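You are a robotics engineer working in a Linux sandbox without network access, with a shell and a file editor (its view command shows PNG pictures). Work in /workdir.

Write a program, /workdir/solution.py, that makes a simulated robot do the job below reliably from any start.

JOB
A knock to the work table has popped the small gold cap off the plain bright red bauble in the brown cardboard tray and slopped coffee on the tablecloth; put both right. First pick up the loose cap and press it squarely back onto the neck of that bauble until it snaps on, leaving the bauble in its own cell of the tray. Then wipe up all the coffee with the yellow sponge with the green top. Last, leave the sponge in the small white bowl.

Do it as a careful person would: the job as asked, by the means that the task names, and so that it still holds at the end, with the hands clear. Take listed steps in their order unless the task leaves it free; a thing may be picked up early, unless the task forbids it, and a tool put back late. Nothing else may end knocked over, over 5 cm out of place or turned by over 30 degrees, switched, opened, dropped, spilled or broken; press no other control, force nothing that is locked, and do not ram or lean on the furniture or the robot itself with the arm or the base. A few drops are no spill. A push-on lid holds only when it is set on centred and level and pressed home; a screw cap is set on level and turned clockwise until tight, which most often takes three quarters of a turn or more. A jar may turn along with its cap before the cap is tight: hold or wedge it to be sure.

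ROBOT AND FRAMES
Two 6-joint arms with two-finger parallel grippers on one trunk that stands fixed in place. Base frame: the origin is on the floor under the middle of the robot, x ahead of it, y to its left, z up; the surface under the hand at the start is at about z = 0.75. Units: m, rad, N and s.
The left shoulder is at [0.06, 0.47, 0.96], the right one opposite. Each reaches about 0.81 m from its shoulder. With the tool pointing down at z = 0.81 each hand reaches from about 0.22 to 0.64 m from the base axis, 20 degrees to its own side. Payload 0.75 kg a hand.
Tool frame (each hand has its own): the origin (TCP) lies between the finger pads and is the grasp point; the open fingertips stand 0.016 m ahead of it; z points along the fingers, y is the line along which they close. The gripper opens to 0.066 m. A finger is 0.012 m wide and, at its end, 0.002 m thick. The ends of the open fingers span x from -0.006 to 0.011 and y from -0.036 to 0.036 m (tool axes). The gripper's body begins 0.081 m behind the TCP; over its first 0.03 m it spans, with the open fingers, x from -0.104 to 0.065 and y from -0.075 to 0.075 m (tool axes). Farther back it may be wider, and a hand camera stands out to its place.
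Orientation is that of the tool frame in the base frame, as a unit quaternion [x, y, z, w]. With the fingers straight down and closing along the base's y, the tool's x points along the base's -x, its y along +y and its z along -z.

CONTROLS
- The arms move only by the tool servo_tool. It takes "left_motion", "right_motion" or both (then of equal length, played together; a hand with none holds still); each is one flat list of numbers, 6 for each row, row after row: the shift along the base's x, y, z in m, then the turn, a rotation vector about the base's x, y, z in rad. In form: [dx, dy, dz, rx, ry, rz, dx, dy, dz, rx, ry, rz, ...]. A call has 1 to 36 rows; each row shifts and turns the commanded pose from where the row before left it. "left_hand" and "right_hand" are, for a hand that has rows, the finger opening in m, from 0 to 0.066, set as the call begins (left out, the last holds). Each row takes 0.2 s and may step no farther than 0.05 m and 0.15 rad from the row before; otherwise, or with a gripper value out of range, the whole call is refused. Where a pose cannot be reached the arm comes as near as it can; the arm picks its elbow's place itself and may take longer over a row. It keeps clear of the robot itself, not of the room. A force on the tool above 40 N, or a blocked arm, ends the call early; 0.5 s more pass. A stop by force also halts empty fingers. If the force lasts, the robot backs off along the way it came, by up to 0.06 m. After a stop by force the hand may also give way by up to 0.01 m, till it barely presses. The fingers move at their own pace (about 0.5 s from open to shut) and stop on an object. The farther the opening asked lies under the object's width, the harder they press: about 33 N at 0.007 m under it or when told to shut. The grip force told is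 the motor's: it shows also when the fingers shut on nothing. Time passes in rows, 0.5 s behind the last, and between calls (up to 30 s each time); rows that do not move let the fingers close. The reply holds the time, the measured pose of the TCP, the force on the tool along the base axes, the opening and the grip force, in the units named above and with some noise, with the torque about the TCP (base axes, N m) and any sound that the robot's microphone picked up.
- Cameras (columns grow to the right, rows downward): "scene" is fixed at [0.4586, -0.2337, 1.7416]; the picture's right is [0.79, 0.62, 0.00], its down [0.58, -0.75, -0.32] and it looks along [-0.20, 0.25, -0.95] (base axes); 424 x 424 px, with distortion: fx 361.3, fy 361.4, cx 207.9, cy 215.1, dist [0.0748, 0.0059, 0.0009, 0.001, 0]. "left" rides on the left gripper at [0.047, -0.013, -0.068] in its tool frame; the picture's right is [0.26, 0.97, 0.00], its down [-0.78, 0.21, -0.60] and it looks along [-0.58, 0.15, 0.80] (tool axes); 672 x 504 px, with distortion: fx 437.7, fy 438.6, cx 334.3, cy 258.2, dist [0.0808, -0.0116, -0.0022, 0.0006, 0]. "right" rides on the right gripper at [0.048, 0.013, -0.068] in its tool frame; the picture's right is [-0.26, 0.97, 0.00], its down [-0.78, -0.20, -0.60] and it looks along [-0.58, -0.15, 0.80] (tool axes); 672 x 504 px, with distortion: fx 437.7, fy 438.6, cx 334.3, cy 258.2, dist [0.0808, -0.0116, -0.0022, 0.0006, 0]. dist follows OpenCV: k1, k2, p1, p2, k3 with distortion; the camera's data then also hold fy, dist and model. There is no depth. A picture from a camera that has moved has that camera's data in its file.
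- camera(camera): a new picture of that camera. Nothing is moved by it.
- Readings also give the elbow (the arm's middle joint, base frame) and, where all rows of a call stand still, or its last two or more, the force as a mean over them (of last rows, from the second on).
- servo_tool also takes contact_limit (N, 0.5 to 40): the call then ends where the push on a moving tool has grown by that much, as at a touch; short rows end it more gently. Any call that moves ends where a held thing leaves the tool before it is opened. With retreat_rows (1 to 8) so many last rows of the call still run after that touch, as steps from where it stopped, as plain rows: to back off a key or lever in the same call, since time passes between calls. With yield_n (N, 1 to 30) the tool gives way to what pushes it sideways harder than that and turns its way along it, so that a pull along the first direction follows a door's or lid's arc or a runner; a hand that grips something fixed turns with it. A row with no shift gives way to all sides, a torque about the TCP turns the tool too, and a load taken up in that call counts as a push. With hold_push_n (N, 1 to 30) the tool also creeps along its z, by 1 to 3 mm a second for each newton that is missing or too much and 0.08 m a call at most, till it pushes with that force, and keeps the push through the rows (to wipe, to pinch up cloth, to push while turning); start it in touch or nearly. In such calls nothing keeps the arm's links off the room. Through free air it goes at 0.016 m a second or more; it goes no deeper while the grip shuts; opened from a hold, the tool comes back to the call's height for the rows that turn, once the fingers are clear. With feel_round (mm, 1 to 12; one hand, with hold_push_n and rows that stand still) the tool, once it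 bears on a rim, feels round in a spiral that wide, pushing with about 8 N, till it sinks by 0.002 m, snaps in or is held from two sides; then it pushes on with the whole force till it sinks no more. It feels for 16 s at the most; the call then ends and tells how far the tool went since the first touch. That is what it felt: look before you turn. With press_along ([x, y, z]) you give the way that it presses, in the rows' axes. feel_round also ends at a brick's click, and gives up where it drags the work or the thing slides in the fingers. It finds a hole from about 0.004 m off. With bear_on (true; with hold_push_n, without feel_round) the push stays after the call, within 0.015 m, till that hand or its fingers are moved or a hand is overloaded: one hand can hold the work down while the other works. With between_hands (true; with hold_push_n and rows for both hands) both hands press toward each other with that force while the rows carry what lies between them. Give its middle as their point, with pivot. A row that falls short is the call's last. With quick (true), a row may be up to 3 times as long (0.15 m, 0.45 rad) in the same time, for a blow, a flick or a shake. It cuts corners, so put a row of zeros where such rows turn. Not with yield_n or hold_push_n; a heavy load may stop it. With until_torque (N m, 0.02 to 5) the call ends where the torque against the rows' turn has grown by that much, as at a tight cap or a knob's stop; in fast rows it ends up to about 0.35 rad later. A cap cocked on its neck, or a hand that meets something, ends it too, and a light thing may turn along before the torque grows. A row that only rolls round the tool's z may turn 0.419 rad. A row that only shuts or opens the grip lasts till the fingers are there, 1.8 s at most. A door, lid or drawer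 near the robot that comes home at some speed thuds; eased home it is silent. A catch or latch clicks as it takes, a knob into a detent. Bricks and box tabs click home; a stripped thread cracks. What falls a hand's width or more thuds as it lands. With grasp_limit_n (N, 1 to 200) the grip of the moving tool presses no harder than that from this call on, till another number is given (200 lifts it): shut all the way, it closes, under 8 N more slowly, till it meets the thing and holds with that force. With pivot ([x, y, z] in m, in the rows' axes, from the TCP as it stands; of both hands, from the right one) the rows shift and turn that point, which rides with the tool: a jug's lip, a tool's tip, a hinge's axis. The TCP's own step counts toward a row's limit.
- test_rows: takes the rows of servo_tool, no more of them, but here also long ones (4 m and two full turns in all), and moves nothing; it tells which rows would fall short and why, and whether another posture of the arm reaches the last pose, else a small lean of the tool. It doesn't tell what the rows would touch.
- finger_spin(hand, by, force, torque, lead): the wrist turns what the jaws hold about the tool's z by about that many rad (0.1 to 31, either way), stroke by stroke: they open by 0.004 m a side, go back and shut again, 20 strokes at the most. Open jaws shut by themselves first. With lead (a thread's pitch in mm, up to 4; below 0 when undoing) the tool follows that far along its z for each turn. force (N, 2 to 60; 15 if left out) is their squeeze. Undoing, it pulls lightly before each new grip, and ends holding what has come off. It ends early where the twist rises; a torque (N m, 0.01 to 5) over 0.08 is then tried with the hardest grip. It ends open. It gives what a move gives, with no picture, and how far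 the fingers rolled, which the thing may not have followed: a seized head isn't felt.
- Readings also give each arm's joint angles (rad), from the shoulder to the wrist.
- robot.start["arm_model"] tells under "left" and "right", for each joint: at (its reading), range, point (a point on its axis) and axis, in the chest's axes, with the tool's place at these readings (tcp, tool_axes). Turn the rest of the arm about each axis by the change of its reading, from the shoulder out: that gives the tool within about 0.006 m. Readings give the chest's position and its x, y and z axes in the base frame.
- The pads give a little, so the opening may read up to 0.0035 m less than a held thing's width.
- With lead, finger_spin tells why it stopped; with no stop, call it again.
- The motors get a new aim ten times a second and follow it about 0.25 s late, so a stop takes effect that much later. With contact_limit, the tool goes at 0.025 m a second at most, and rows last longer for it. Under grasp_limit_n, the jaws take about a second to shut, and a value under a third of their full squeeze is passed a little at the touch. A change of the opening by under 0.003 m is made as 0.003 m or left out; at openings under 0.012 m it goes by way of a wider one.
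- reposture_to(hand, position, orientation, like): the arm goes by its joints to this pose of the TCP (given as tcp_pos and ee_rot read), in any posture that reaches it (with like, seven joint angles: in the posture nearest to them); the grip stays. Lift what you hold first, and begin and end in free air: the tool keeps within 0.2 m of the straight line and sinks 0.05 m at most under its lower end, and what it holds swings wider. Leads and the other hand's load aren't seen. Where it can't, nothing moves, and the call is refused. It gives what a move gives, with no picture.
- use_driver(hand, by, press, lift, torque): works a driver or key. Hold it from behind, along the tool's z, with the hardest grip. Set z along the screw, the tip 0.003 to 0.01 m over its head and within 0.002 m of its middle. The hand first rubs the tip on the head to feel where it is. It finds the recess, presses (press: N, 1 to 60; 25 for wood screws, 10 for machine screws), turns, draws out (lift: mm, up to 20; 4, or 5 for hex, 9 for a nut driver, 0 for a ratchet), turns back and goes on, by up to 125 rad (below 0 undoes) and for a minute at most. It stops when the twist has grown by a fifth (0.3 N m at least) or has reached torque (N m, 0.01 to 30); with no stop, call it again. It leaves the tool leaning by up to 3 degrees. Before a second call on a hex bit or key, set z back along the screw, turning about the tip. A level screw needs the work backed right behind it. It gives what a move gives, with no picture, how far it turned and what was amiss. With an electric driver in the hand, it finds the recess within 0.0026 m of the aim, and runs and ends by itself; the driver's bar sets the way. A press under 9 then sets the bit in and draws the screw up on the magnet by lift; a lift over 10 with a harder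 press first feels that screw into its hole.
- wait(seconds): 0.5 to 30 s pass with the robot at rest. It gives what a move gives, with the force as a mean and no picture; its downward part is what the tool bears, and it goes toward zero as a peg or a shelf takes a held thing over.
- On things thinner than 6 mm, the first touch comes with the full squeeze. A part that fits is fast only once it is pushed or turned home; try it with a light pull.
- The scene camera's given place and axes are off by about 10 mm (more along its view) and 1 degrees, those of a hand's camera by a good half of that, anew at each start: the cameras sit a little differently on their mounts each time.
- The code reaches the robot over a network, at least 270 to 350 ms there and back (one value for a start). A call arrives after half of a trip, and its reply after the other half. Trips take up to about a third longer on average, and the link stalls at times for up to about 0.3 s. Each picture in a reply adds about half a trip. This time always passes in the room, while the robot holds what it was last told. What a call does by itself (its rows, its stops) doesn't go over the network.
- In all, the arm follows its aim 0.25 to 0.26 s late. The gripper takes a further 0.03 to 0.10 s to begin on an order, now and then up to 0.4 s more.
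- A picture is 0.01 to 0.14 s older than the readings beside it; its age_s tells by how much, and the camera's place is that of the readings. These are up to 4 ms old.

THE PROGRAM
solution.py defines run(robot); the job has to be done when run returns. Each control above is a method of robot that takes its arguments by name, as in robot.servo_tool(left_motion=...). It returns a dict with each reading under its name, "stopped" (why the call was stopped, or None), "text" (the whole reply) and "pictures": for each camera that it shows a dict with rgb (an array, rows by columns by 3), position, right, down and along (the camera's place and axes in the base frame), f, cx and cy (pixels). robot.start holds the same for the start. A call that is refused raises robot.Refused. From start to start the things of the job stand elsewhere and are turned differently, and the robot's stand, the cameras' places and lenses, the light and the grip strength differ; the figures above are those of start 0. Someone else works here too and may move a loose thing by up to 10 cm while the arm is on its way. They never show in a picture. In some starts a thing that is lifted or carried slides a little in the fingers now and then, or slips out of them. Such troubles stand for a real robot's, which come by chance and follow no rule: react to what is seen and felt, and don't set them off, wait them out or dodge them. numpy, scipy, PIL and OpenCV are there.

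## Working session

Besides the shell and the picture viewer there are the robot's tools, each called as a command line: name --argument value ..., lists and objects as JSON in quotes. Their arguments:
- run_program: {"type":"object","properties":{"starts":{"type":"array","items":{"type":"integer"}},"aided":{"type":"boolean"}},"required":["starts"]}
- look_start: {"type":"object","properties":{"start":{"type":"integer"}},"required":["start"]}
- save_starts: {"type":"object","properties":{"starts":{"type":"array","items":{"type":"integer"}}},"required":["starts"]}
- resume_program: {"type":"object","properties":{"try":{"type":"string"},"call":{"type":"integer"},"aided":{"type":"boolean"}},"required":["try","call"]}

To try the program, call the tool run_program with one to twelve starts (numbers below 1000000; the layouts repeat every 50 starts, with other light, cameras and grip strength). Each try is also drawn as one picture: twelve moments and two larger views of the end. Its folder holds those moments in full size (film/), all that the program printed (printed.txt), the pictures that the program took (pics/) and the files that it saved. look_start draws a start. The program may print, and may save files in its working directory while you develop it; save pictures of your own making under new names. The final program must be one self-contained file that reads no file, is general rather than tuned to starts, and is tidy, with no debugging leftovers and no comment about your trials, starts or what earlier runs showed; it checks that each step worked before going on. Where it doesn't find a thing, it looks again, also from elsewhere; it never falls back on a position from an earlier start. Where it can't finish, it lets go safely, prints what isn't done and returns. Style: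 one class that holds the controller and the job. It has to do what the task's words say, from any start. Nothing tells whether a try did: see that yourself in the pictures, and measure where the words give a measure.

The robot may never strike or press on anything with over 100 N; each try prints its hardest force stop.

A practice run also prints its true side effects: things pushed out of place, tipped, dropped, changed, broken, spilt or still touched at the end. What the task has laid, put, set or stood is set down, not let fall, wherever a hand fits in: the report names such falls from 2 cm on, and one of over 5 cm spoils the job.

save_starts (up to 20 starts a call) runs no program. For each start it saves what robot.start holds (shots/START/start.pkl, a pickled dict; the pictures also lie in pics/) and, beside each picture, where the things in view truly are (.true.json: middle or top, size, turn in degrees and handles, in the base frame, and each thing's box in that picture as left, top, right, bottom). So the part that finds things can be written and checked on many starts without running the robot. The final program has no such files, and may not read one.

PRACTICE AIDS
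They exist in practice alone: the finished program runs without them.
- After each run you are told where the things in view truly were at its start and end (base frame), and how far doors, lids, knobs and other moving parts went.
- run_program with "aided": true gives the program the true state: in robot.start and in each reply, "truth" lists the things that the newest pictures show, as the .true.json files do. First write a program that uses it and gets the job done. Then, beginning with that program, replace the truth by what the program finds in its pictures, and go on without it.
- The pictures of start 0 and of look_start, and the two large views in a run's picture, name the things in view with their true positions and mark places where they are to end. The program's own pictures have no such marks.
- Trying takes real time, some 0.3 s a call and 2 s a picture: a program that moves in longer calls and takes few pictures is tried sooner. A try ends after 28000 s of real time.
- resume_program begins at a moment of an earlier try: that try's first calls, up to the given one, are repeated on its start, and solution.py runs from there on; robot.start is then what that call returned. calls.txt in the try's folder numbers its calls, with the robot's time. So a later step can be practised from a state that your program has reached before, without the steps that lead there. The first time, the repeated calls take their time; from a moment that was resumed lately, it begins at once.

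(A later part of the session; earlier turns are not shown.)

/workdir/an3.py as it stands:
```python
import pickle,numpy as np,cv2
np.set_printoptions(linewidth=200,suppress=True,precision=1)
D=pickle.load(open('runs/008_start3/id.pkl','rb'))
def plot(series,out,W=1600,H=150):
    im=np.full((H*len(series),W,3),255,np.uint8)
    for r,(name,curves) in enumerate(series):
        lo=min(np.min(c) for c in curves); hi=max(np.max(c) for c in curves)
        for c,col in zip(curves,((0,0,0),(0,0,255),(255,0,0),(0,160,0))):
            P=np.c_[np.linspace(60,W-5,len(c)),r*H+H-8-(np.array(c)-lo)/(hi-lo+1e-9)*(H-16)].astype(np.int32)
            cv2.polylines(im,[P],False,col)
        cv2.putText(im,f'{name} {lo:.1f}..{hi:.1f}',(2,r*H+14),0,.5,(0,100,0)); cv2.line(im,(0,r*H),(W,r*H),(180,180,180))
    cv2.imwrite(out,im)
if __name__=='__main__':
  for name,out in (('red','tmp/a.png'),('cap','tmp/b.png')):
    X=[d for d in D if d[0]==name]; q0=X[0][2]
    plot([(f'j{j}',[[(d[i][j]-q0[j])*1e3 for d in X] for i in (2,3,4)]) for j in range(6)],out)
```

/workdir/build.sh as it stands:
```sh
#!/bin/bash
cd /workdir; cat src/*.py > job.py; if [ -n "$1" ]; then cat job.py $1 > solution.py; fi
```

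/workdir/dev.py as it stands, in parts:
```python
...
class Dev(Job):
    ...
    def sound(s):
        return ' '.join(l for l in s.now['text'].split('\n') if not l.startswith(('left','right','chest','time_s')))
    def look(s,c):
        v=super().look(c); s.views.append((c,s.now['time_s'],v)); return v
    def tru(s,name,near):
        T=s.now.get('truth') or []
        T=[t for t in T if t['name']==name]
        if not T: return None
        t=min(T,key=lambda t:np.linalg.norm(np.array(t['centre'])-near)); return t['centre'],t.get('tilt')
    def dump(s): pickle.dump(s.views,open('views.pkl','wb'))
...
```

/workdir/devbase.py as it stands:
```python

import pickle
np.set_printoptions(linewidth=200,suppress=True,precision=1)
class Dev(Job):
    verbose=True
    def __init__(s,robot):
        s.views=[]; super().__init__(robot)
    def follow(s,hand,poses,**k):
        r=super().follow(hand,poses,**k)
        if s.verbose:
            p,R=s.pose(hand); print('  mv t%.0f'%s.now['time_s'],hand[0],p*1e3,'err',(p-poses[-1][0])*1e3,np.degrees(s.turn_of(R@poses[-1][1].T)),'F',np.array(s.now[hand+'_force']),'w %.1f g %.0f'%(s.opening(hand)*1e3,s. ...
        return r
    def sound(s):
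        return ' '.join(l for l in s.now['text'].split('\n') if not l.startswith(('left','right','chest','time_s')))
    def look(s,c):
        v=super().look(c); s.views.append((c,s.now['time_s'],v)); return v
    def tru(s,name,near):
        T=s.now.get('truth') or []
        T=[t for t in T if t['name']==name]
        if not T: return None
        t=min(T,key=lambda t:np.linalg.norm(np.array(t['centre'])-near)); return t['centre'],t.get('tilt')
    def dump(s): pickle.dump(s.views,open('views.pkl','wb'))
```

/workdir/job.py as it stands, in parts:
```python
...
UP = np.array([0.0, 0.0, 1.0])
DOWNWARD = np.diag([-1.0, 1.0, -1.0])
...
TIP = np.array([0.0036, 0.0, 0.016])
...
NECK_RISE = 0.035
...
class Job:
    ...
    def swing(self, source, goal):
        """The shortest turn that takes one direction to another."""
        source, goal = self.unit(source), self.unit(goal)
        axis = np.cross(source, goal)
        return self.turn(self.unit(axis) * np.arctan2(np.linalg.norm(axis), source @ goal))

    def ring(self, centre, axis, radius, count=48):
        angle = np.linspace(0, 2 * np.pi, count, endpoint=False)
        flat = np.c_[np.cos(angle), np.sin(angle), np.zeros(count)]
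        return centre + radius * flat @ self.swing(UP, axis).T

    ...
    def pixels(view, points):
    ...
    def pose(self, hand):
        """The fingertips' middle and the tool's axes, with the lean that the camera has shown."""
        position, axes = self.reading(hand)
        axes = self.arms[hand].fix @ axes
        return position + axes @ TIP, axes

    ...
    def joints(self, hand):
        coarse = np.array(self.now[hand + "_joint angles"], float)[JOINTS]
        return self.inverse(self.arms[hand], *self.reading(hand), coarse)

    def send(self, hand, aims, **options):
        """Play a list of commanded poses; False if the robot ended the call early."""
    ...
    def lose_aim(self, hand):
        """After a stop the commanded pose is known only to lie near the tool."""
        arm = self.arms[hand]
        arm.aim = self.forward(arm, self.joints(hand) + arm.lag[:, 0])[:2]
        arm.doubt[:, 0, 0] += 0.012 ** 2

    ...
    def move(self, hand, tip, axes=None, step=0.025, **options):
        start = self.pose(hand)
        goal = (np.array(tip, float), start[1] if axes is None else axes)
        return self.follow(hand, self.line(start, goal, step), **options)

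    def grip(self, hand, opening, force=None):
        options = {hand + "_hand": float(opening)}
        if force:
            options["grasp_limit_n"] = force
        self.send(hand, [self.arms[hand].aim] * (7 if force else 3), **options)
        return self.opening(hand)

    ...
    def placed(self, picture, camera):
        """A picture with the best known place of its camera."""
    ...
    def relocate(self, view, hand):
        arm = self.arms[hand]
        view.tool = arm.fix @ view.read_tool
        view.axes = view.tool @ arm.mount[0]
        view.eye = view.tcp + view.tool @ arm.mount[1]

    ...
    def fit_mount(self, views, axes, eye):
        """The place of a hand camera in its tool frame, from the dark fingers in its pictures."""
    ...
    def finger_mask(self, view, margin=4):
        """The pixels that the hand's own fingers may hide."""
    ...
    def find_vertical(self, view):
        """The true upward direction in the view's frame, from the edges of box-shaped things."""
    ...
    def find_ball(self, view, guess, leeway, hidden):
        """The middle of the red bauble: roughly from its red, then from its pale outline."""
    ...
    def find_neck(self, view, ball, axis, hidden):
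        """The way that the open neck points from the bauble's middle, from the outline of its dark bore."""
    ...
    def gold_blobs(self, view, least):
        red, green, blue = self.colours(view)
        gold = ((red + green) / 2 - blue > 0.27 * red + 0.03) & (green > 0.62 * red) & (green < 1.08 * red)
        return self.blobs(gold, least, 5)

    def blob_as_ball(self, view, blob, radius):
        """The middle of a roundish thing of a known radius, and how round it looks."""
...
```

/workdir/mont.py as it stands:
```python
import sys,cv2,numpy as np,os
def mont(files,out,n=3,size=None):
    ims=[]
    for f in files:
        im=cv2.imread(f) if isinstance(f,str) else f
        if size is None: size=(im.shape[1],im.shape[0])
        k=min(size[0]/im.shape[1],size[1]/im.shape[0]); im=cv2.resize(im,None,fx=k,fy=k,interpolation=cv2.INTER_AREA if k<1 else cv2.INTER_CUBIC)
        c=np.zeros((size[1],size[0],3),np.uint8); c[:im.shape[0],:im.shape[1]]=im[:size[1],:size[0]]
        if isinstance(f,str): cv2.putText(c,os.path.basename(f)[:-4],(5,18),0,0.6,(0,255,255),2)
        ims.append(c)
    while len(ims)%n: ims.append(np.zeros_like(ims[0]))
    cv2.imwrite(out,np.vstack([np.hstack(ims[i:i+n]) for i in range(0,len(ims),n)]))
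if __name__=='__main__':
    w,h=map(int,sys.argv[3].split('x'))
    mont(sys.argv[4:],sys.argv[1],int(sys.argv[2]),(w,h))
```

View /workdir/tmp/a.png

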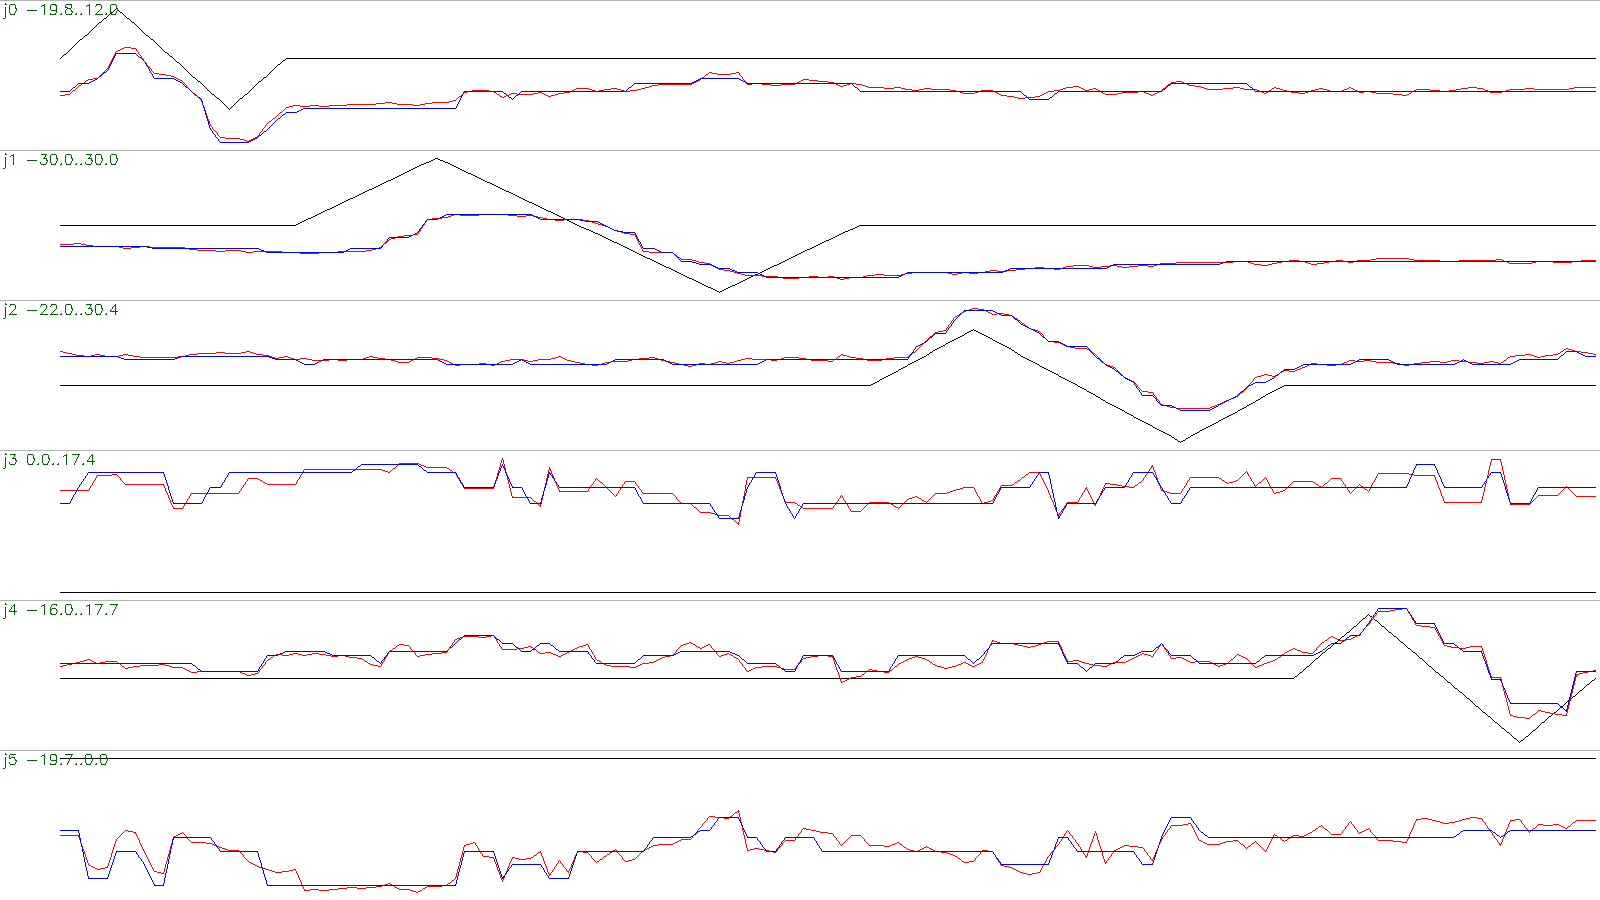

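View /workdir/tmp/b.png

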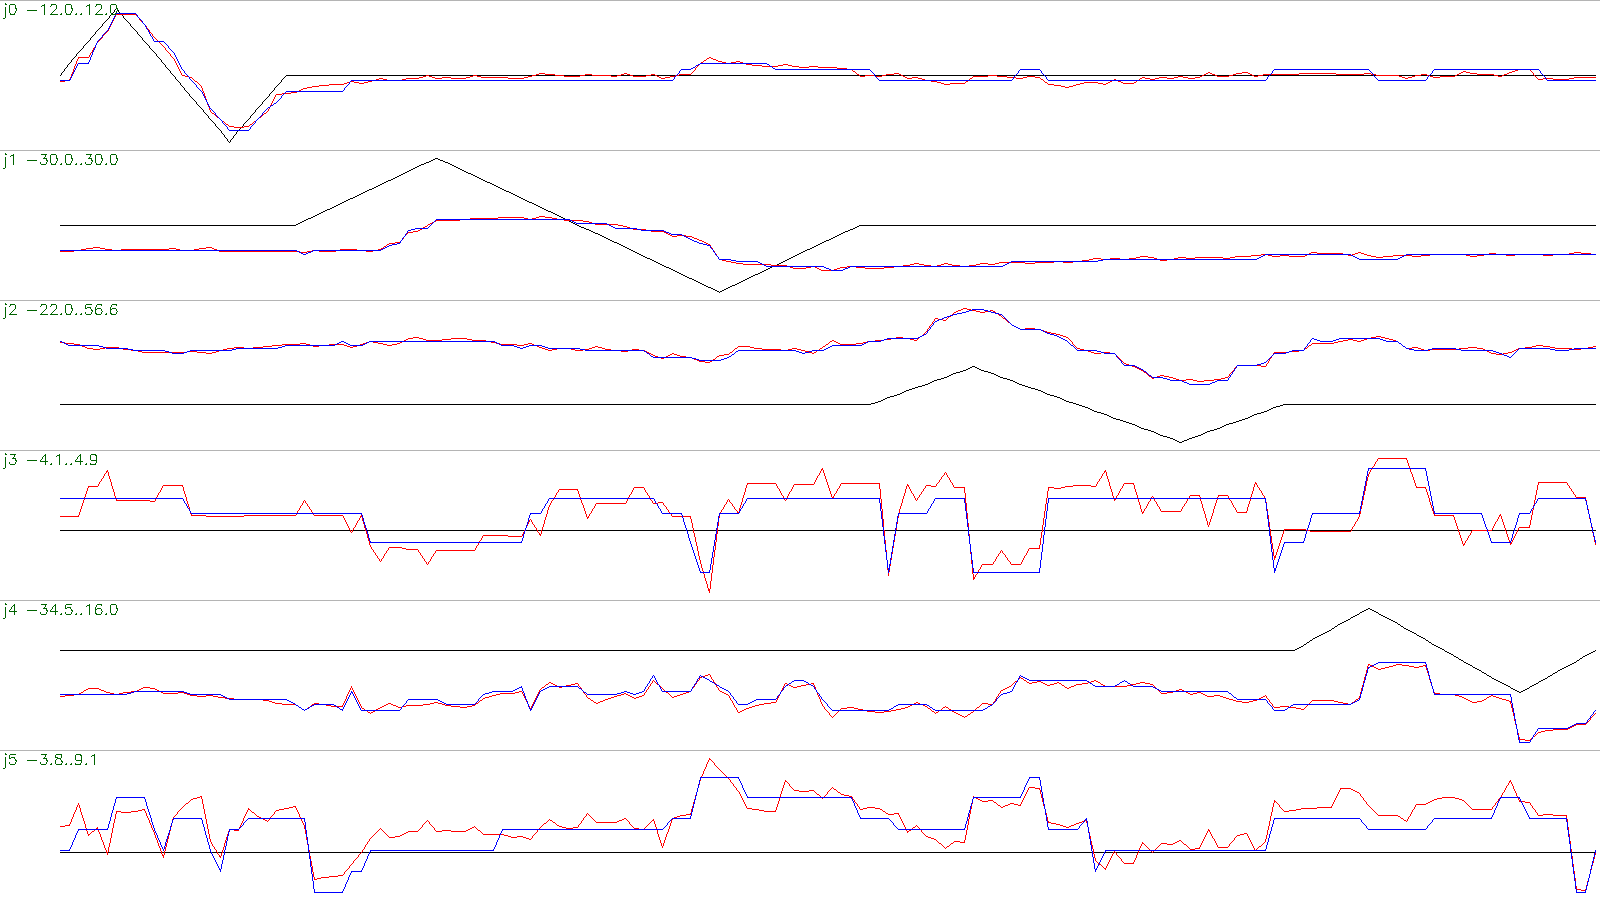

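```bash
cd /workdir; python3 an2.py; cat > an4.py <<'E'
from an3 import *
np.set_printoptions(precision=2)
X=[d for d in D if d[0]=='red']; q0=X[0][2]
T=np.array([d[6].T@d[5] for d in X]); E=np.array([d[2]-d[3] for d in X])
S=[]
for j in range(6):
    k=np.polyfit(E[:,j],T[:,j],1); print(j,k,np.std(T[:,j]-np.polyval(k,E[:,j])),np.std(T[:,j]),np.std(np.diff(T[:,j]))/1.41)
    S.append((f'tau{j}',[T[:,j],np.polyval(k,E[:,j])]))
plot(S,'tmp/a.png')
E
python3 an4.py
```

```text
red q0 [0.54 0.19 1.93 0.   1.03 0.54]
 j 0 dF/dmrad [-0.58  0.55 -0.24 -0.01 -0.05 -0.01] tau [-0.06  0.09  0.28 -0.05  0.1  -0.01] others moved [22.27  4.12  2.8   4.4   5.16  6.35]
 j 1 dF/dmrad [-0.33  0.18  0.22  0.   -0.   -0.  ] tau [ 0.01 -0.06  0.07 -0.    0.07 -0.  ] others moved [ 8.05 29.04  4.41  8.59 11.75 11.95]
 j 2 dF/dmrad [ 1.05 -0.54  0.45 -0.    0.01 -0.  ] tau [-0.03 -0.24 -0.52 -0.01 -0.22 -0.  ] others moved [ 3.9   6.29 39.48  6.51  8.12  7.43]
 j 4 dF/dmrad [ 0.15 -0.11 -0.06 -0.01 -0.04 -0.  ] tau [ 0.01 -0.03 -0.09 -0.   -0.08 -0.  ] others moved [ 1.91  2.68  8.73  5.91 27.85  4.05]
cap q0 [1.09 0.72 1.34 0.   1.08 1.09]
 j 0 dF/dmrad [ 0.17  0.19 -0.07  0.    0.   -0.  ] tau [-0.12  0.05  0.05 -0.04  0.02 -0.  ] others moved [20.25  1.9   6.85  3.11  6.31  5.88]
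 j 1 dF/dmrad [-0.14  0.27  0.23  0.    0.   -0.  ] tau [-0.   -0.07  0.04 -0.    0.06 -0.  ] others moved [ 6.19 23.88 14.12  8.35 16.43 11.59]
 j 2 dF/dmrad [ 0.62 -1.23  0.15  0.01  0.   -0.  ] tau [ 0.01 -0.28 -0.5  -0.   -0.26 -0.  ] others moved [ 2.59  6.24 43.14  7.34 15.13  7.9 ]
 j 4 dF/dmrad [ 0.28 -0.57 -0.07 -0.01 -0.01 -0.  ] tau [ 0.01 -0.08 -0.21 -0.01 -0.14 -0.  ] others moved [ 1.79  2.33 10.61  5.93 28.46 10.57]
0 [-8.22  0.1 ] 0.2623892465401729 0.2628582111815186 0.23250665741414794
1 [-60.67   0.95] 0.6778832768157887 0.8666453258799072 0.41889642275187794
2 [-348.06   -3.6 ] 1.6417267301151357 1.8186368592435647 1.0385094039721359
3 [2.58 0.02] 0.11685326220798996 0.11694192031719614 0.10294080825295181
4 [-81.85  -0.47] 0.9033162267366042 0.9385689274428974 0.3729462847825344
5 [-1.24  0.01] 0.030348030087728274 0.030568166911509147 0.022356015189578873
```

View /workdir/tmp/a.png

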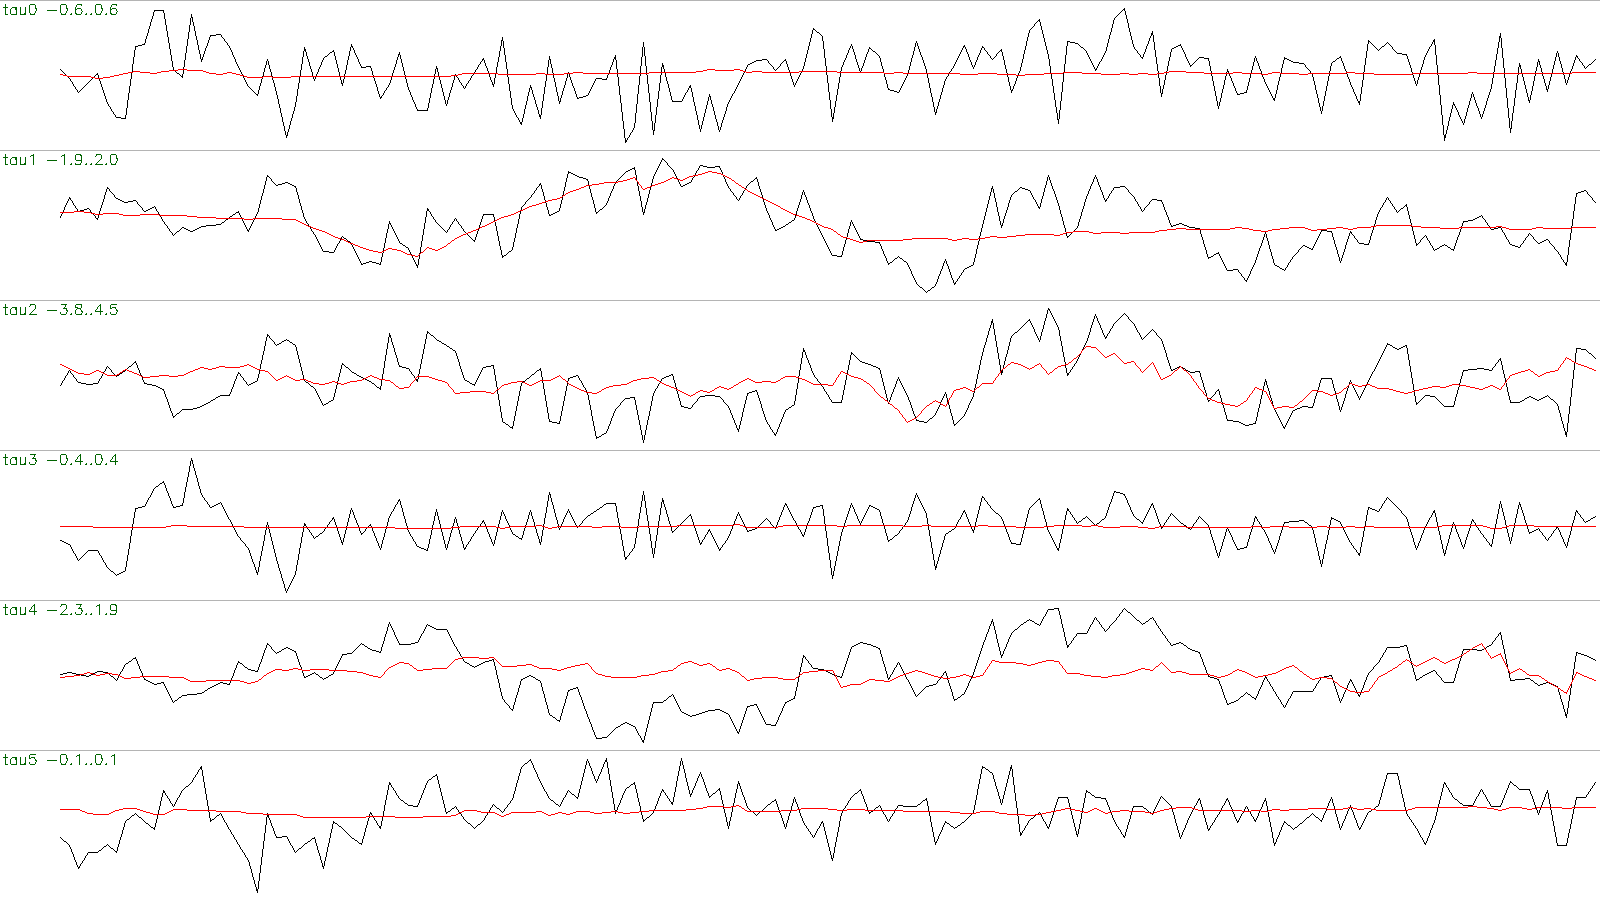

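```bash
cd /workdir
cat devbase.py > dev.py; cat >> dev.py <<'E'
def run(robot):
    J=Dev(robot); h='left'; arm=J.arms[h]
    try:
        red=np.array(robot.start['truth'][0]['centre'])-[0,0,.002]; cap=red+[-.084,-.258,-.034]
        J.verbose=False
        J.move('right',[.25,-.5,1.03],DOWNWARD)
        v0=J.placed(robot.start['pictures'][h],h)
        J.move(h,cap+[-.01,0,.13],DOWNWARD); v=J.look(h)
        arm.mount=J.fit_mount([v0,v],*arm.given_mount)[:2]; J.relocate(v,h)
        r=J.find_vertical(v); arm.fix=J.swing(r.up,UP)@arm.fix; J.relocate(v,h)
        def findcap(v):
            c=min((J.blob_as_ball(v,b,.008) for b in J.gold_blobs(v,200)),key=lambda c:np.linalg.norm(c[0]-cap))[0]
            d=c-v.eye; p=v.eye+d*(cap[2]+.004-v.eye[2])/d[2]; return p-[0,0,.004]
        cap=findcap(v)
        J.move(h,cap+[0,0,.04],DOWNWARD,left_hand=.04); v2=J.look(h)
        m=J.fit_mount([v0,v,v2],*arm.given_mount); arm.mount=m[:2]; J.relocate(v2,h); cap=findcap(v2)
        J.move(h,cap+[0,0,.025],DOWNWARD); cap=findcap(J.look(h))
        J.move(h,cap+[0,0,.015],DOWNWARD); cap=findcap(J.look(h))
        for k in range(4):
            J.move(h,cap+[0,0,.003],DOWNWARD)
            if np.linalg.norm(J.pose(h)[0]-cap-[0,0,.003])<.0012: break
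        cap=findcap(J.look(h))
        print('grip',J.grip(h,0,18),J.now['left_grip_force'],J.sound()); J.look(h)
        p,R=J.pose(h); held=R.T@(cap-p); held[1]=0; print('held',held*1e3,J.tru('bauble cap',cap))
        J.move(h,cap+[0,0,.12],DOWNWARD); J.look(h)
        J.move(h,red+[0,0,.09],DOWNWARD)
        def see():
            v=J.look(h); hid=J.finger_mask(v)
            c=v.tcp+v.tool@(TIP+held); m=np.zeros(hid.shape,np.uint8)
            cv2.fillConvexPoly(m,cv2.convexHull(J.pixels(v,np.vstack([J.ring(c,UP,.009),J.ring(c+[0,0,.012],UP,.009)])).astype(np.int32)),1); hid|=m>0
            b=J.find_ball(v,red,.02,hid); n=b and J.find_neck(v,b.centre,UP,hid)
            print('   cap-ball',b and (c-b.centre)*1e3, J.tru('bauble cap',red+[0,0,.04]),J.tru('plain bauble',red))
            return v,b,n
        v,b,n=see(); r=J.find_vertical(v); arm.fix=J.swing(r.up,UP)@arm.fix; J.relocate(v,h)
        J.move(h,b.centre+[0,0,.075],DOWNWARD)
        v,b,n=see(); axis=n.axis
        J.verbose=True
        for gap in (.015,.006,.003,.003,.003,.003):
            goal=b.centre+axis*NECK_RISE+[0,0,gap]-DOWNWARD@held
            J.move(h,goal,DOWNWARD)
            if gap<.004 and np.linalg.norm((J.pose(h)[0]-goal)[:2])<.001: break
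            v,b,n=see()
        see()
        J.now.update(robot.servo_tool(left_motion=[0.]*6*10,hold_push_n=28,feel_round=4))
        print('FEEL',J.now['time_s'],(J.pose(h)[0]-goal)*1e3,J.now['left_force'],J.now['stopped'],J.sound()); see()
        J.lose_aim(h)
        J.move(h,J.pose(h)[0],DOWNWARD,learn=False)
        J.grip(h,.035); J.look(h)
        J.move(h,red+[0,0,.1],DOWNWARD); see()
    finally: J.dump()
E
./build.sh dev.py
```

```text
(no output)
```

run_program --starts '[3,0,1]' --aided true

```text
start 3: the program ran to its end; ended at 72 s after 34 calls; force stops 0; side effects: plain bauble/cap tipped; sponge was laid on the spill, not wiped over it; picture: runs/009_start3/film.png
truly, at the start (base frame, m): plain bauble middle [0.374, 0.278, 0.786], turned -90.0 degrees; sponge middle [0.33, -0.394, 0.766]; weighing bowl middle [0.463, -0.268, 0.774], turned -166.0 degrees; bauble cap middle [0.374, 0.062, 0.823], turned -90.0 degrees; bauble cap middle [0.374, 0.134, 0.823], turned -90.0 degrees; bauble cap middle [0.374, 0.206, 0.823], turned -90.0 degrees; plain bauble middle [0.374, 0.062, 0.786], turned -90.0 degrees; plain bauble middle [0.374, 0.134, 0.786], turned -90.0 degrees; bauble cap middle [0.446, 0.134, 0.823], turned -90.0 degrees; bauble cap middle [0.29, 0.02, 0.759], turned -90.0 degrees; plain bauble middle [0.374, 0.206, 0.786], turned -90.0 degrees; bauble cap middle [0.446, 0.206, 0.823], turned -90.0 degrees; plain bauble middle [0.446, 0.134, 0.786], turned -90.0 degrees; bauble tray middle [0.41, 0.17, 0.764], turned -90.0 degrees; plain bauble middle [0.446, 0.206, 0.786], turned -90.0 degrees; bauble cap middle [0.446, 0.278, 0.823], turned -90.0 degrees
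truly, at the end (base frame, m): plain bauble middle [0.368, 0.282, 0.786], turned -91.0 degrees; sponge middle [0.33, -0.394, 0.766]; weighing bowl middle [0.463, -0.268, 0.774], turned -166.0 degrees; bauble cap middle [0.373, 0.205, 0.823], turned -90.0 degrees; bauble cap middle [0.45, 0.277, 0.823], turned -90.0 degrees; bauble cap middle [0.445, 0.205, 0.823], turned -90.0 degrees; plain bauble middle [0.447, 0.277, 0.786], turned -90.0 degrees; plain bauble middle [0.373, 0.205, 0.786], turned -90.0 degrees; bauble cap middle [0.421, 0.297, 0.762], turned 92.0 degrees; plain bauble middle [0.445, 0.205, 0.786], turned -90.0 degrees; bauble cap middle [0.373, 0.133, 0.823], turned -90.0 degrees; bauble cap middle [0.445, 0.133, 0.823], turned -90.0 degrees; bauble tray middle [0.409, 0.169, 0.764], turned -90.0 degrees; plain bauble middle [0.373, 0.133, 0.786], turned -90.0 degrees; plain bauble middle [0.445, 0.133, 0.786], turned -90.0 degrees; clear acrylic blank middle [0.545, 0.235, 0.751], turned -90.0 degrees
truly, parts that move: turntable switch slides from 0 (shut) to 14 (open) mm: 0 at the start, 0 to 0 on the way, 0 at the end
grip 0.015 17.9 
held [-0.1  0.   2.6] ([0.29, 0.02, 0.759], 0)
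   cap-ball [ 1.  -1.  93.4] ([0.376, 0.276, 0.888], 0) ([0.374, 0.278, 0.786], 0)
   cap-ball [-1.2 -1.4 73.2] ([0.374, 0.277, 0.867], 1) ([0.374, 0.278, 0.786], 0)
  mv t39 l [374.3 278.5 837.8] err [-0.1 -0.5  0.7] [-0.3 -0.1 -0.2] F [-0.1  0.8 -2.9] w 14.7 g 18  
   cap-ball [ 0.2 -1.3 51.1] ([0.375, 0.277, 0.845], 1) ([0.374, 0.278, 0.786], 0)
  mv t42 l [374.5 279.1 828. ] err [ 0.  -0.1 -0.1] [-0.1  0.1  0.1] F [-4.9  3.8 -5.6] w 14.7 g 17  
   cap-ball [ 0.6 -0.9 41.4] ([0.375, 0.277, 0.835], 0) ([0.374, 0.278, 0.786], 0)
  mv t44 l [374.5 278.2 824.9] err [ 0.3 -0.9 -0.1] [-0.3 -0.1  0.1] F [-5.8  2.6 -4.9] w 14.7 g 18  
   cap-ball [ 0.6 -1.7 38.5] ([0.375, 0.277, 0.832], 0) ([0.374, 0.278, 0.786], 0)
FEEL 63.3 [ 3.9  0.3 -6.8] [-6.3, 3.1, 11.5] None the left tool went since the first touch: [-0.0028, 0.0045, -0.0019]
   cap-ball [ 5.9 -1.2 32.2] ([0.38, 0.278, 0.827], 8) ([0.372, 0.279, 0.786], 5)
  mv t66 l [381.2 279.  818.1] err [ 3.1 -0.4 -0.2] [ 0.  -0.2 -0. ] F [ 3.8 -0.7 12.2] w 14.7 g 18  
  mv t71 l [372.6 278.1 877.6] err [-1.4  0.1 -6.4] [0.7 1.1 0.2] F [ 4.9 -4.4  2.8] w 34.8 g 0  
   cap-ball [ 4.3 -4.7 90. ] ([0.373, 0.205, 0.823], 0) ([0.368, 0.282, 0.786], 13)

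start 0: the program ran to its end; ended at 69 s after 32 calls; force stops 0; side effects: plain bauble/cap tipped; sponge was laid on the spill, not wiped over it; picture: runs/009_start0/film.png
truly, at the start (base frame, m): plain bauble middle [0.424, 0.328, 0.786], turned -90.0 degrees; sponge middle [0.34, -0.234, 0.766]; weighing bowl middle [0.496, -0.226, 0.774], turned 166.0 degrees; bauble cap middle [0.424, 0.184, 0.823], turned -90.0 degrees; bauble cap middle [0.424, 0.256, 0.823], turned -90.0 degrees; bauble cap middle [0.424, 0.112, 0.823], turned -90.0 degrees; bauble cap middle [0.496, 0.184, 0.823], turned -90.0 degrees; plain bauble middle [0.424, 0.184, 0.786], turned -90.0 degrees; bauble cap middle [0.496, 0.256, 0.823], turned -90.0 degrees; plain bauble middle [0.424, 0.256, 0.786], turned -90.0 degrees; plain bauble middle [0.424, 0.112, 0.786], turned -90.0 degrees; bauble cap middle [0.496, 0.328, 0.823], turned -90.0 degrees; plain bauble middle [0.496, 0.184, 0.786], turned -90.0 degrees; plain bauble middle [0.496, 0.256, 0.786], turned -90.0 degrees; bauble tray middle [0.46, 0.22, 0.764], turned -90.0 degrees; kitchen scale tare button middle [0.589, -0.105, 0.769], slid to -0.0 (shut 0.0, open 0.002)
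truly, at the end (base frame, m): plain bauble middle [0.423, 0.331, 0.786], turned -98.0 degrees; sponge middle [0.34, -0.234, 0.766]; weighing bowl middle [0.496, -0.226, 0.774], turned 166.0 degrees; bauble cap middle [0.423, 0.254, 0.823], turned -90.0 degrees; bauble cap middle [0.497, 0.325, 0.823], turned -90.0 degrees; bauble cap middle [0.495, 0.254, 0.823], turned -90.0 degrees; plain bauble middle [0.496, 0.325, 0.786], turned -90.0 degrees; plain bauble middle [0.423, 0.254, 0.786], turned -90.0 degrees; bauble cap middle [0.469, 0.354, 0.759], turned 41.0 degrees; plain bauble middle [0.495, 0.254, 0.786], turned -90.0 degrees; bauble cap middle [0.423, 0.182, 0.823], turned -90.0 degrees; bauble tray middle [0.459, 0.218, 0.764], turned -90.0 degrees; bauble cap middle [0.495, 0.182, 0.823], turned -90.0 degrees; plain bauble middle [0.423, 0.182, 0.786], turned -90.0 degrees; plain bauble middle [0.495, 0.182, 0.786], turned -90.0 degrees; clear acrylic blank middle [0.595, 0.285, 0.751], turned -90.0 degrees
truly, parts that move: kitchen scale tare button slides from 0 (shut) to 2 (open) mm: -0 at the start, -0 to -0 on the way, -0 at the end; turntable switch slides from 0 (shut) to 14 (open) mm: 0 at the start, 0 to 0 on the way, 0 at the end
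grip 0.0151 16.0 
held [0.1 0.  3.2] ([0.34, 0.07, 0.759], 0)
   cap-ball [ 2.4 -0.2 90.9] ([0.427, 0.327, 0.886], 0) ([0.424, 0.328, 0.786], 0)
   cap-ball [ 1.2 -2.2 74.1] ([0.426, 0.326, 0.869], 1) ([0.424, 0.328, 0.786], 0)
  mv t36 l [423.  330.5 837.3] err [-1.1  2.2 -0.6] [0.  0.1 0.1] F [-3.9  1.6 -3.1] w 15.1 g 16  
   cap-ball [-0.8  1.7 49.4] ([0.424, 0.33, 0.844], 0) ([0.424, 0.328, 0.786], 0)
  mv t38 l [424.1 327.8 828.9] err [-0.  -0.5  0.2] [ 0.1  0.  -0.1] F [-1.8  0.3 -2.6] w 15.1 g 16  
   cap-ball [-0.1 -0.6 41.1] ([0.425, 0.327, 0.836], 0) ([0.424, 0.328, 0.786], 0)
  mv t41 l [424.4 327.5 825.6] err [ 0.2 -0.8 -0. ] [-0.1 -0.1 -0.3] F [ 2.5 -1.  -2.2] w 15.1 g 16  
   cap-ball [ 0.7 -1.1 37.6] ([0.425, 0.327, 0.833], 1) ([0.424, 0.328, 0.786], 0)
FEEL 60.0 [ 5.7  1.6 -7.9] [-4.8, 2.6, 11.9] None the left tool went since the first touch: [-0.0009, 0.0047, -0.0023]
   cap-ball [ 7.   0.3 30.8] ([0.432, 0.329, 0.826], 18) ([0.423, 0.329, 0.786], 6)
  mv t63 l [431.  331.1 817.3] err [ 1.1  1.2 -0.5] [ 0.1  0.2 -0. ] F [ 2.7  1.  14.4] w 15.1 g 16  
  mv t68 l [418.3 328.9 872.3] err [ -5.7   0.9 -11.7] [ 0.6  2.1 -0. ] F [ 2.1 -0.6 -0.4] w 35.0 g 0  
   cap-ball [-4.2 -2.  84.2] ([0.497, 0.325, 0.823], 2) ([0.423, 0.331, 0.786], 11)

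start 1: the program ran to its end; ended at 78 s after 38 calls; force stops 0; side effects: plain bauble/cap tipped; sponge was laid on the spill, not wiped over it; picture: runs/009_start1/film.png
truly, at the start (base frame, m): plain bauble middle [0.324, 0.278, 0.786], turned -90.0 degrees; sponge middle [0.263, -0.196, 0.766]; weighing bowl middle [0.414, -0.275, 0.774], turned -97.0 degrees; bauble cap middle [0.324, 0.134, 0.823], turned -90.0 degrees; bauble cap middle [0.324, 0.062, 0.823], turned -90.0 degrees; bauble cap middle [0.396, 0.134, 0.823], turned -90.0 degrees; bauble cap middle [0.324, 0.206, 0.823], turned -90.0 degrees; bauble cap middle [0.396, 0.206, 0.823], turned -90.0 degrees; plain bauble middle [0.324, 0.134, 0.786], turned -90.0 degrees; plain bauble middle [0.324, 0.062, 0.786], turned -90.0 degrees; plain bauble middle [0.396, 0.134, 0.786], turned -90.0 degrees; plain bauble middle [0.324, 0.206, 0.786], turned -90.0 degrees; plain bauble middle [0.396, 0.206, 0.786], turned -90.0 degrees; bauble cap middle [0.396, 0.278, 0.823], turned -90.0 degrees; bauble tray middle [0.36, 0.17, 0.764], turned -90.0 degrees; turntable switch middle [0.478, 0.107, 0.767], slid to 0.0 (shut 0.0, open 0.014)
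truly, at the end (base frame, m): plain bauble middle [0.317, 0.282, 0.786], turned -112.0 degrees; sponge middle [0.263, -0.196, 0.766]; weighing bowl middle [0.414, -0.275, 0.774], turned -97.0 degrees; bauble cap middle [0.399, 0.277, 0.823], turned -90.0 degrees; bauble cap middle [0.322, 0.205, 0.823], turned -90.0 degrees; bauble cap middle [0.394, 0.205, 0.823], turned -90.0 degrees; plain bauble middle [0.396, 0.277, 0.786], turned -90.0 degrees; plain bauble middle [0.322, 0.205, 0.786], turned -90.0 degrees; bauble cap middle [0.367, 0.254, 0.759], turned 74.0 degrees; plain bauble middle [0.394, 0.205, 0.786], turned -90.0 degrees; bauble cap middle [0.323, 0.133, 0.823], turned -90.0 degrees; bauble tray middle [0.358, 0.169, 0.764], turned -90.0 degrees; bauble cap middle [0.395, 0.133, 0.823], turned -90.0 degrees; plain bauble middle [0.323, 0.133, 0.786], turned -90.0 degrees; plain bauble middle [0.395, 0.133, 0.786], turned -90.0 degrees; clear acrylic blank middle [0.495, 0.235, 0.751], turned -90.0 degrees
truly, parts that move: turntable switch slides from 0 (shut) to 14 (open) mm: 0 at the start, 0 to 0 on the way, 0 at the end
grip 0.015 16.0 
held [-0.4  0.   2.6] ([0.24, 0.02, 0.759], 0)
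   cap-ball [ 4.1 -0.7 93.8] ([0.329, 0.279, 0.887], 2) ([0.324, 0.278, 0.786], 0)
   cap-ball [ 1.5  2.3 75.9] ([0.325, 0.28, 0.868], 0) ([0.324, 0.278, 0.786], 0)
  mv t40 l [320.7 274.7 836.4] err [-1.6  1.  -0.4] [-0.2  0.1 -0.2] F [-2.4  2.1 -2.2] w 15.0 g 16  
   cap-ball [-1.2  0.7 49.8] ([0.323, 0.279, 0.842], 0) ([0.324, 0.278, 0.786], 0)
  mv t43 l [322.6 273.2 829.2] err [-0.2 -0.7  1.5] [-0.2 -0.1 -0. ] F [-2.1  1.8 -0.8] w 15.0 g 16  
   cap-ball [ 0.6 -1.1 42.6] ([0.325, 0.277, 0.835], 1) ([0.324, 0.278, 0.786], 0)
  mv t46 l [321.3 274.8 822.7] err [-1.6  1.1 -1.7] [ 0.4  0.2 -0.1] F [-2.6  3.3 -3.4] w 15.0 g 16  
   cap-ball [-0.8  1.1 36.2] ([0.324, 0.279, 0.828], 1) ([0.324, 0.278, 0.786], 0)
  mv t48 l [325.7 271.4 825.7] err [ 2.6 -2.1  1.4] [-0.3 -0.3  0.2] F [ 2.1 -0.7 -2. ] w 15.0 g 16  
   cap-ball [ 3.4 -2.2 39. ] ([0.328, 0.275, 0.831], 1) ([0.324, 0.278, 0.786], 0)
  mv t51 l [323.2 273.1 824.9] err [-0.1 -0.5  0.3] [-0.2 -0.  -0.2] F [-2.1  0.6 -2.7] w 15.0 g 16  
   cap-ball [ 1.  -0.8 38.2] ([0.326, 0.277, 0.83], 1) ([0.324, 0.278, 0.786], 0)
FEEL 69.7 [ 8.7 -3.  -7.4] [6.9, -2.2, 15.6] None the left tool went since the first touch: [0.004, 0.0012, -0.0034]
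   cap-ball [ 9.8 -3.5 31.7] ([0.338, 0.274, 0.824], 35) ([0.324, 0.278, 0.786], 3)
  mv t72 l [331.7 271.3 817.7] err [-0.3  0.7  0.4] [ 0.2  0.1 -0.1] F [ 6.1 -2.  13.8] w 15.0 g 15  
  mv t78 l [317.7 282.3 875.5] err [-6.3  4.3 -8.5] [1.2 1.6 0.2] F [-0.4  1.9 -2.4] w 35.0 g 0  
   cap-ball [ 3.3  4.8 88.3] ([0.322, 0.205, 0.823], 0) ([0.317, 0.282, 0.786], 12)
```

```bash
cd /workdir; cat vw.py; python3 - <<'E'
import pickle
V=pickle.load(open('runs/009_start3/views.pkl','rb')); print([(i,c,t) for i,(c,t,v) in enumerate(V)])
E
python3 vw.py runs/009_start3 4 400x400 230,130,470,370 4:16
```

```text
import sys,pickle,numpy as np,cv2
from mont import mont
# vw.py run cols WxH crop(x0,y0,x1,y1|-) idx...
V=pickle.load(open(sys.argv[1]+'/views.pkl','rb')); w,h=map(int,sys.argv[3].split('x'))
idx=[]
for a in sys.argv[5:]:
    if ':' in a: l,u=a.split(':'); idx+=list(range(int(l),min(int(u),len(V))))
    else: idx.append(int(a))
ims=[]
for i in idx or range(len(V)):
    c,t,v=V[i][:3]; im=v.rgb[...,::-1].copy()
    if sys.argv[4]!='-' and c!='scene': x0,y0,x1,y1=map(int,sys.argv[4].split(',')); im=im[y0:y1,x0:x1]
    k=min(w/im.shape[1],h/im.shape[0]); im=cv2.resize(im,None,fx=k,fy=k,interpolation=cv2.INTER_CUBIC if k>1 else cv2.INTER_AREA)
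    cv2.putText(im,f'{i} t{t:.0f}',(4,16),0,.55,(0,255,255),2); ims.append(im)
mont(ims,'tmp/a.png',int(sys.argv[2]),(w,h)); print(len(V))
[(0, 'left', 7.5), (1, 'left', 11.0), (2, 'left', 13.9), (3, 'left', 16.3), (4, 'left', 22.4), (5, 'left', 26.1), (6, 'left', 29.3), (7, 'left', 33.5), (8, 'left', 36.4), (9, 'left', 39.1), (10, 'left', 41.7), (11, 'left', 44.3), (12, 'left', 63.3), (13, 'left', 68.3), (14, 'left', 71.0)]
15
```

View /workdir/tmp/a.png

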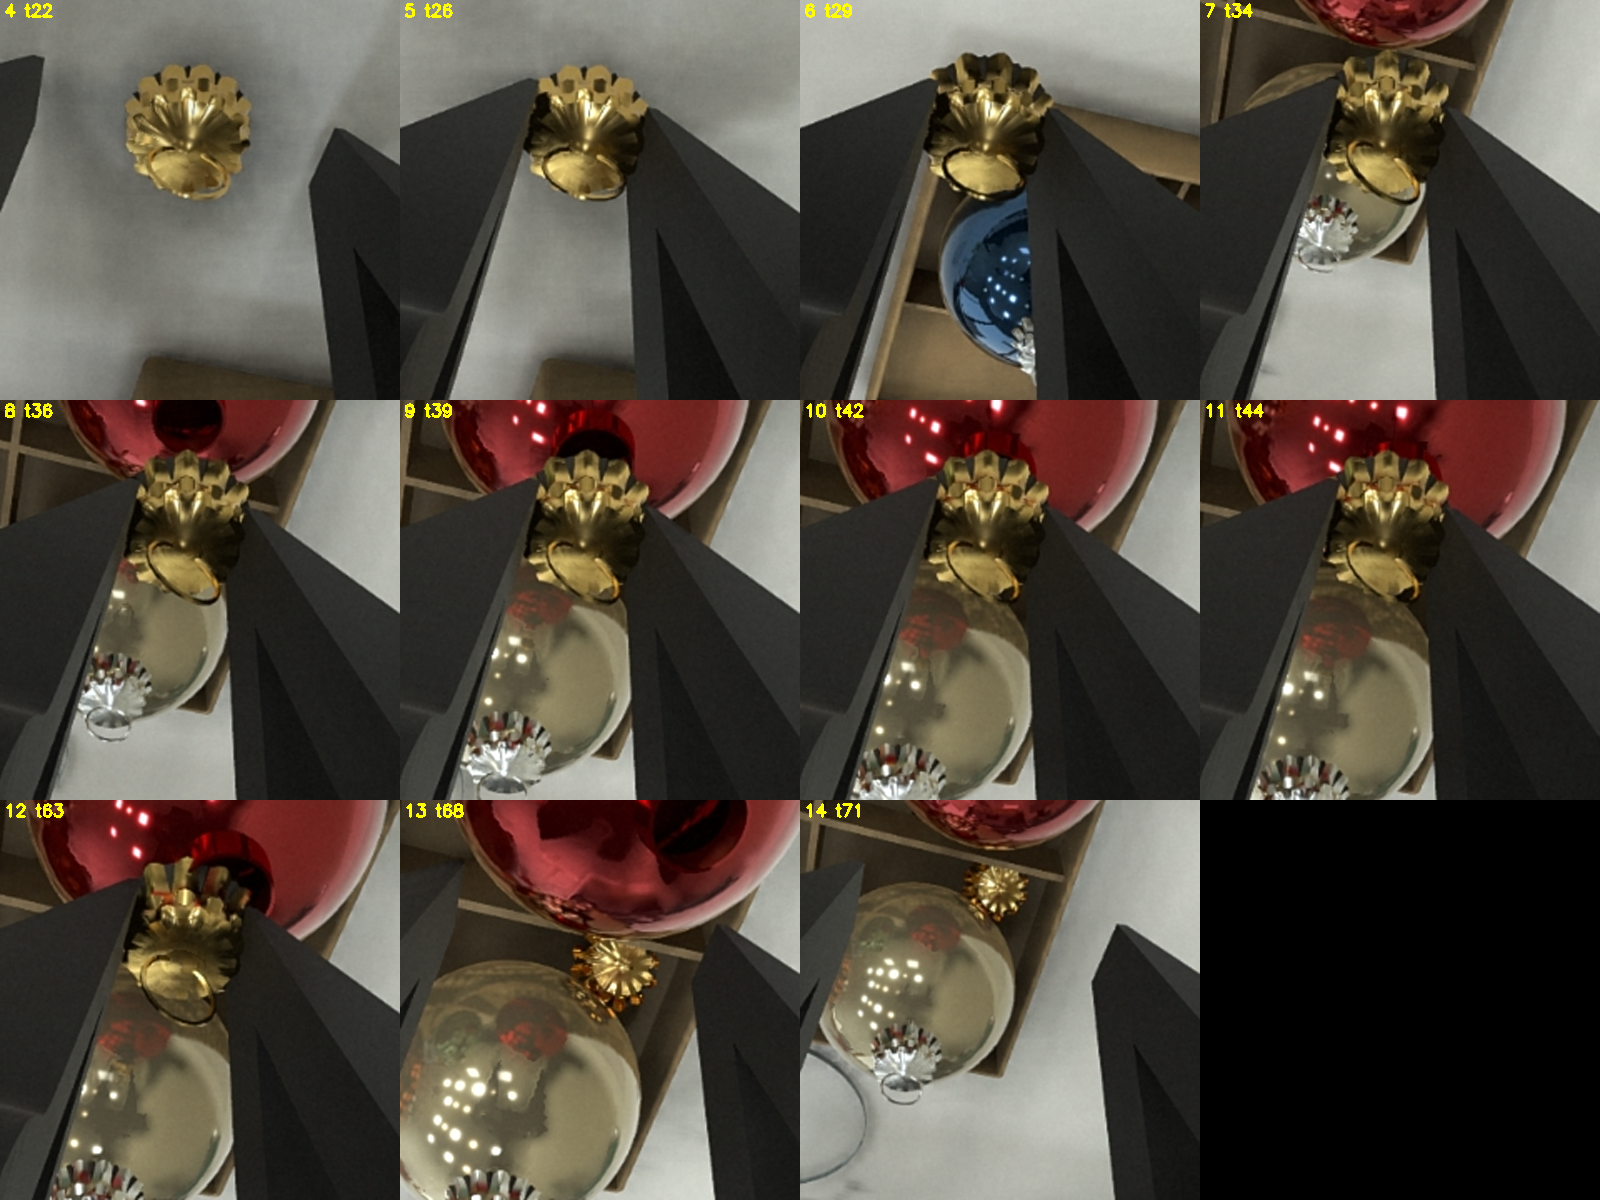

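```bash
cd /workdir
cat devbase.py > dev.py; cat >> dev.py <<'E'
def run(robot):
    J=Dev(robot); h='left'; arm=J.arms[h]; J.verbose=False; data=[]
    red=np.array(robot.start['truth'][0]['centre'])-[0,0,.002]
    J.move('right',[.25,-.5,1.03],DOWNWARD)
    P=red+[0,0,.07]
    for d in (.03,0,.015,0,.015,0): J.move(h,P+[0,0,d],DOWNWARD)
    def rec(tag): data.append((tag,J.now['time_s'],J.joints(h),J.pose(h)[0],np.array(J.now['left_force'])))
    for k in range(25): J.now.update(robot.wait(seconds=.5)); rec('wait')
    for k in range(25): J.send(h,[arm.aim]); rec('one')
    for k in range(25): J.send(h,[arm.aim]*10); rec('ten')
    for k in range(25): J.now.update(robot.wait(seconds=2.5)); rec('wait2')
    pickle.dump(data,open('id.pkl','wb'))
E
./build.sh dev.py
```

```text
(no output)
```

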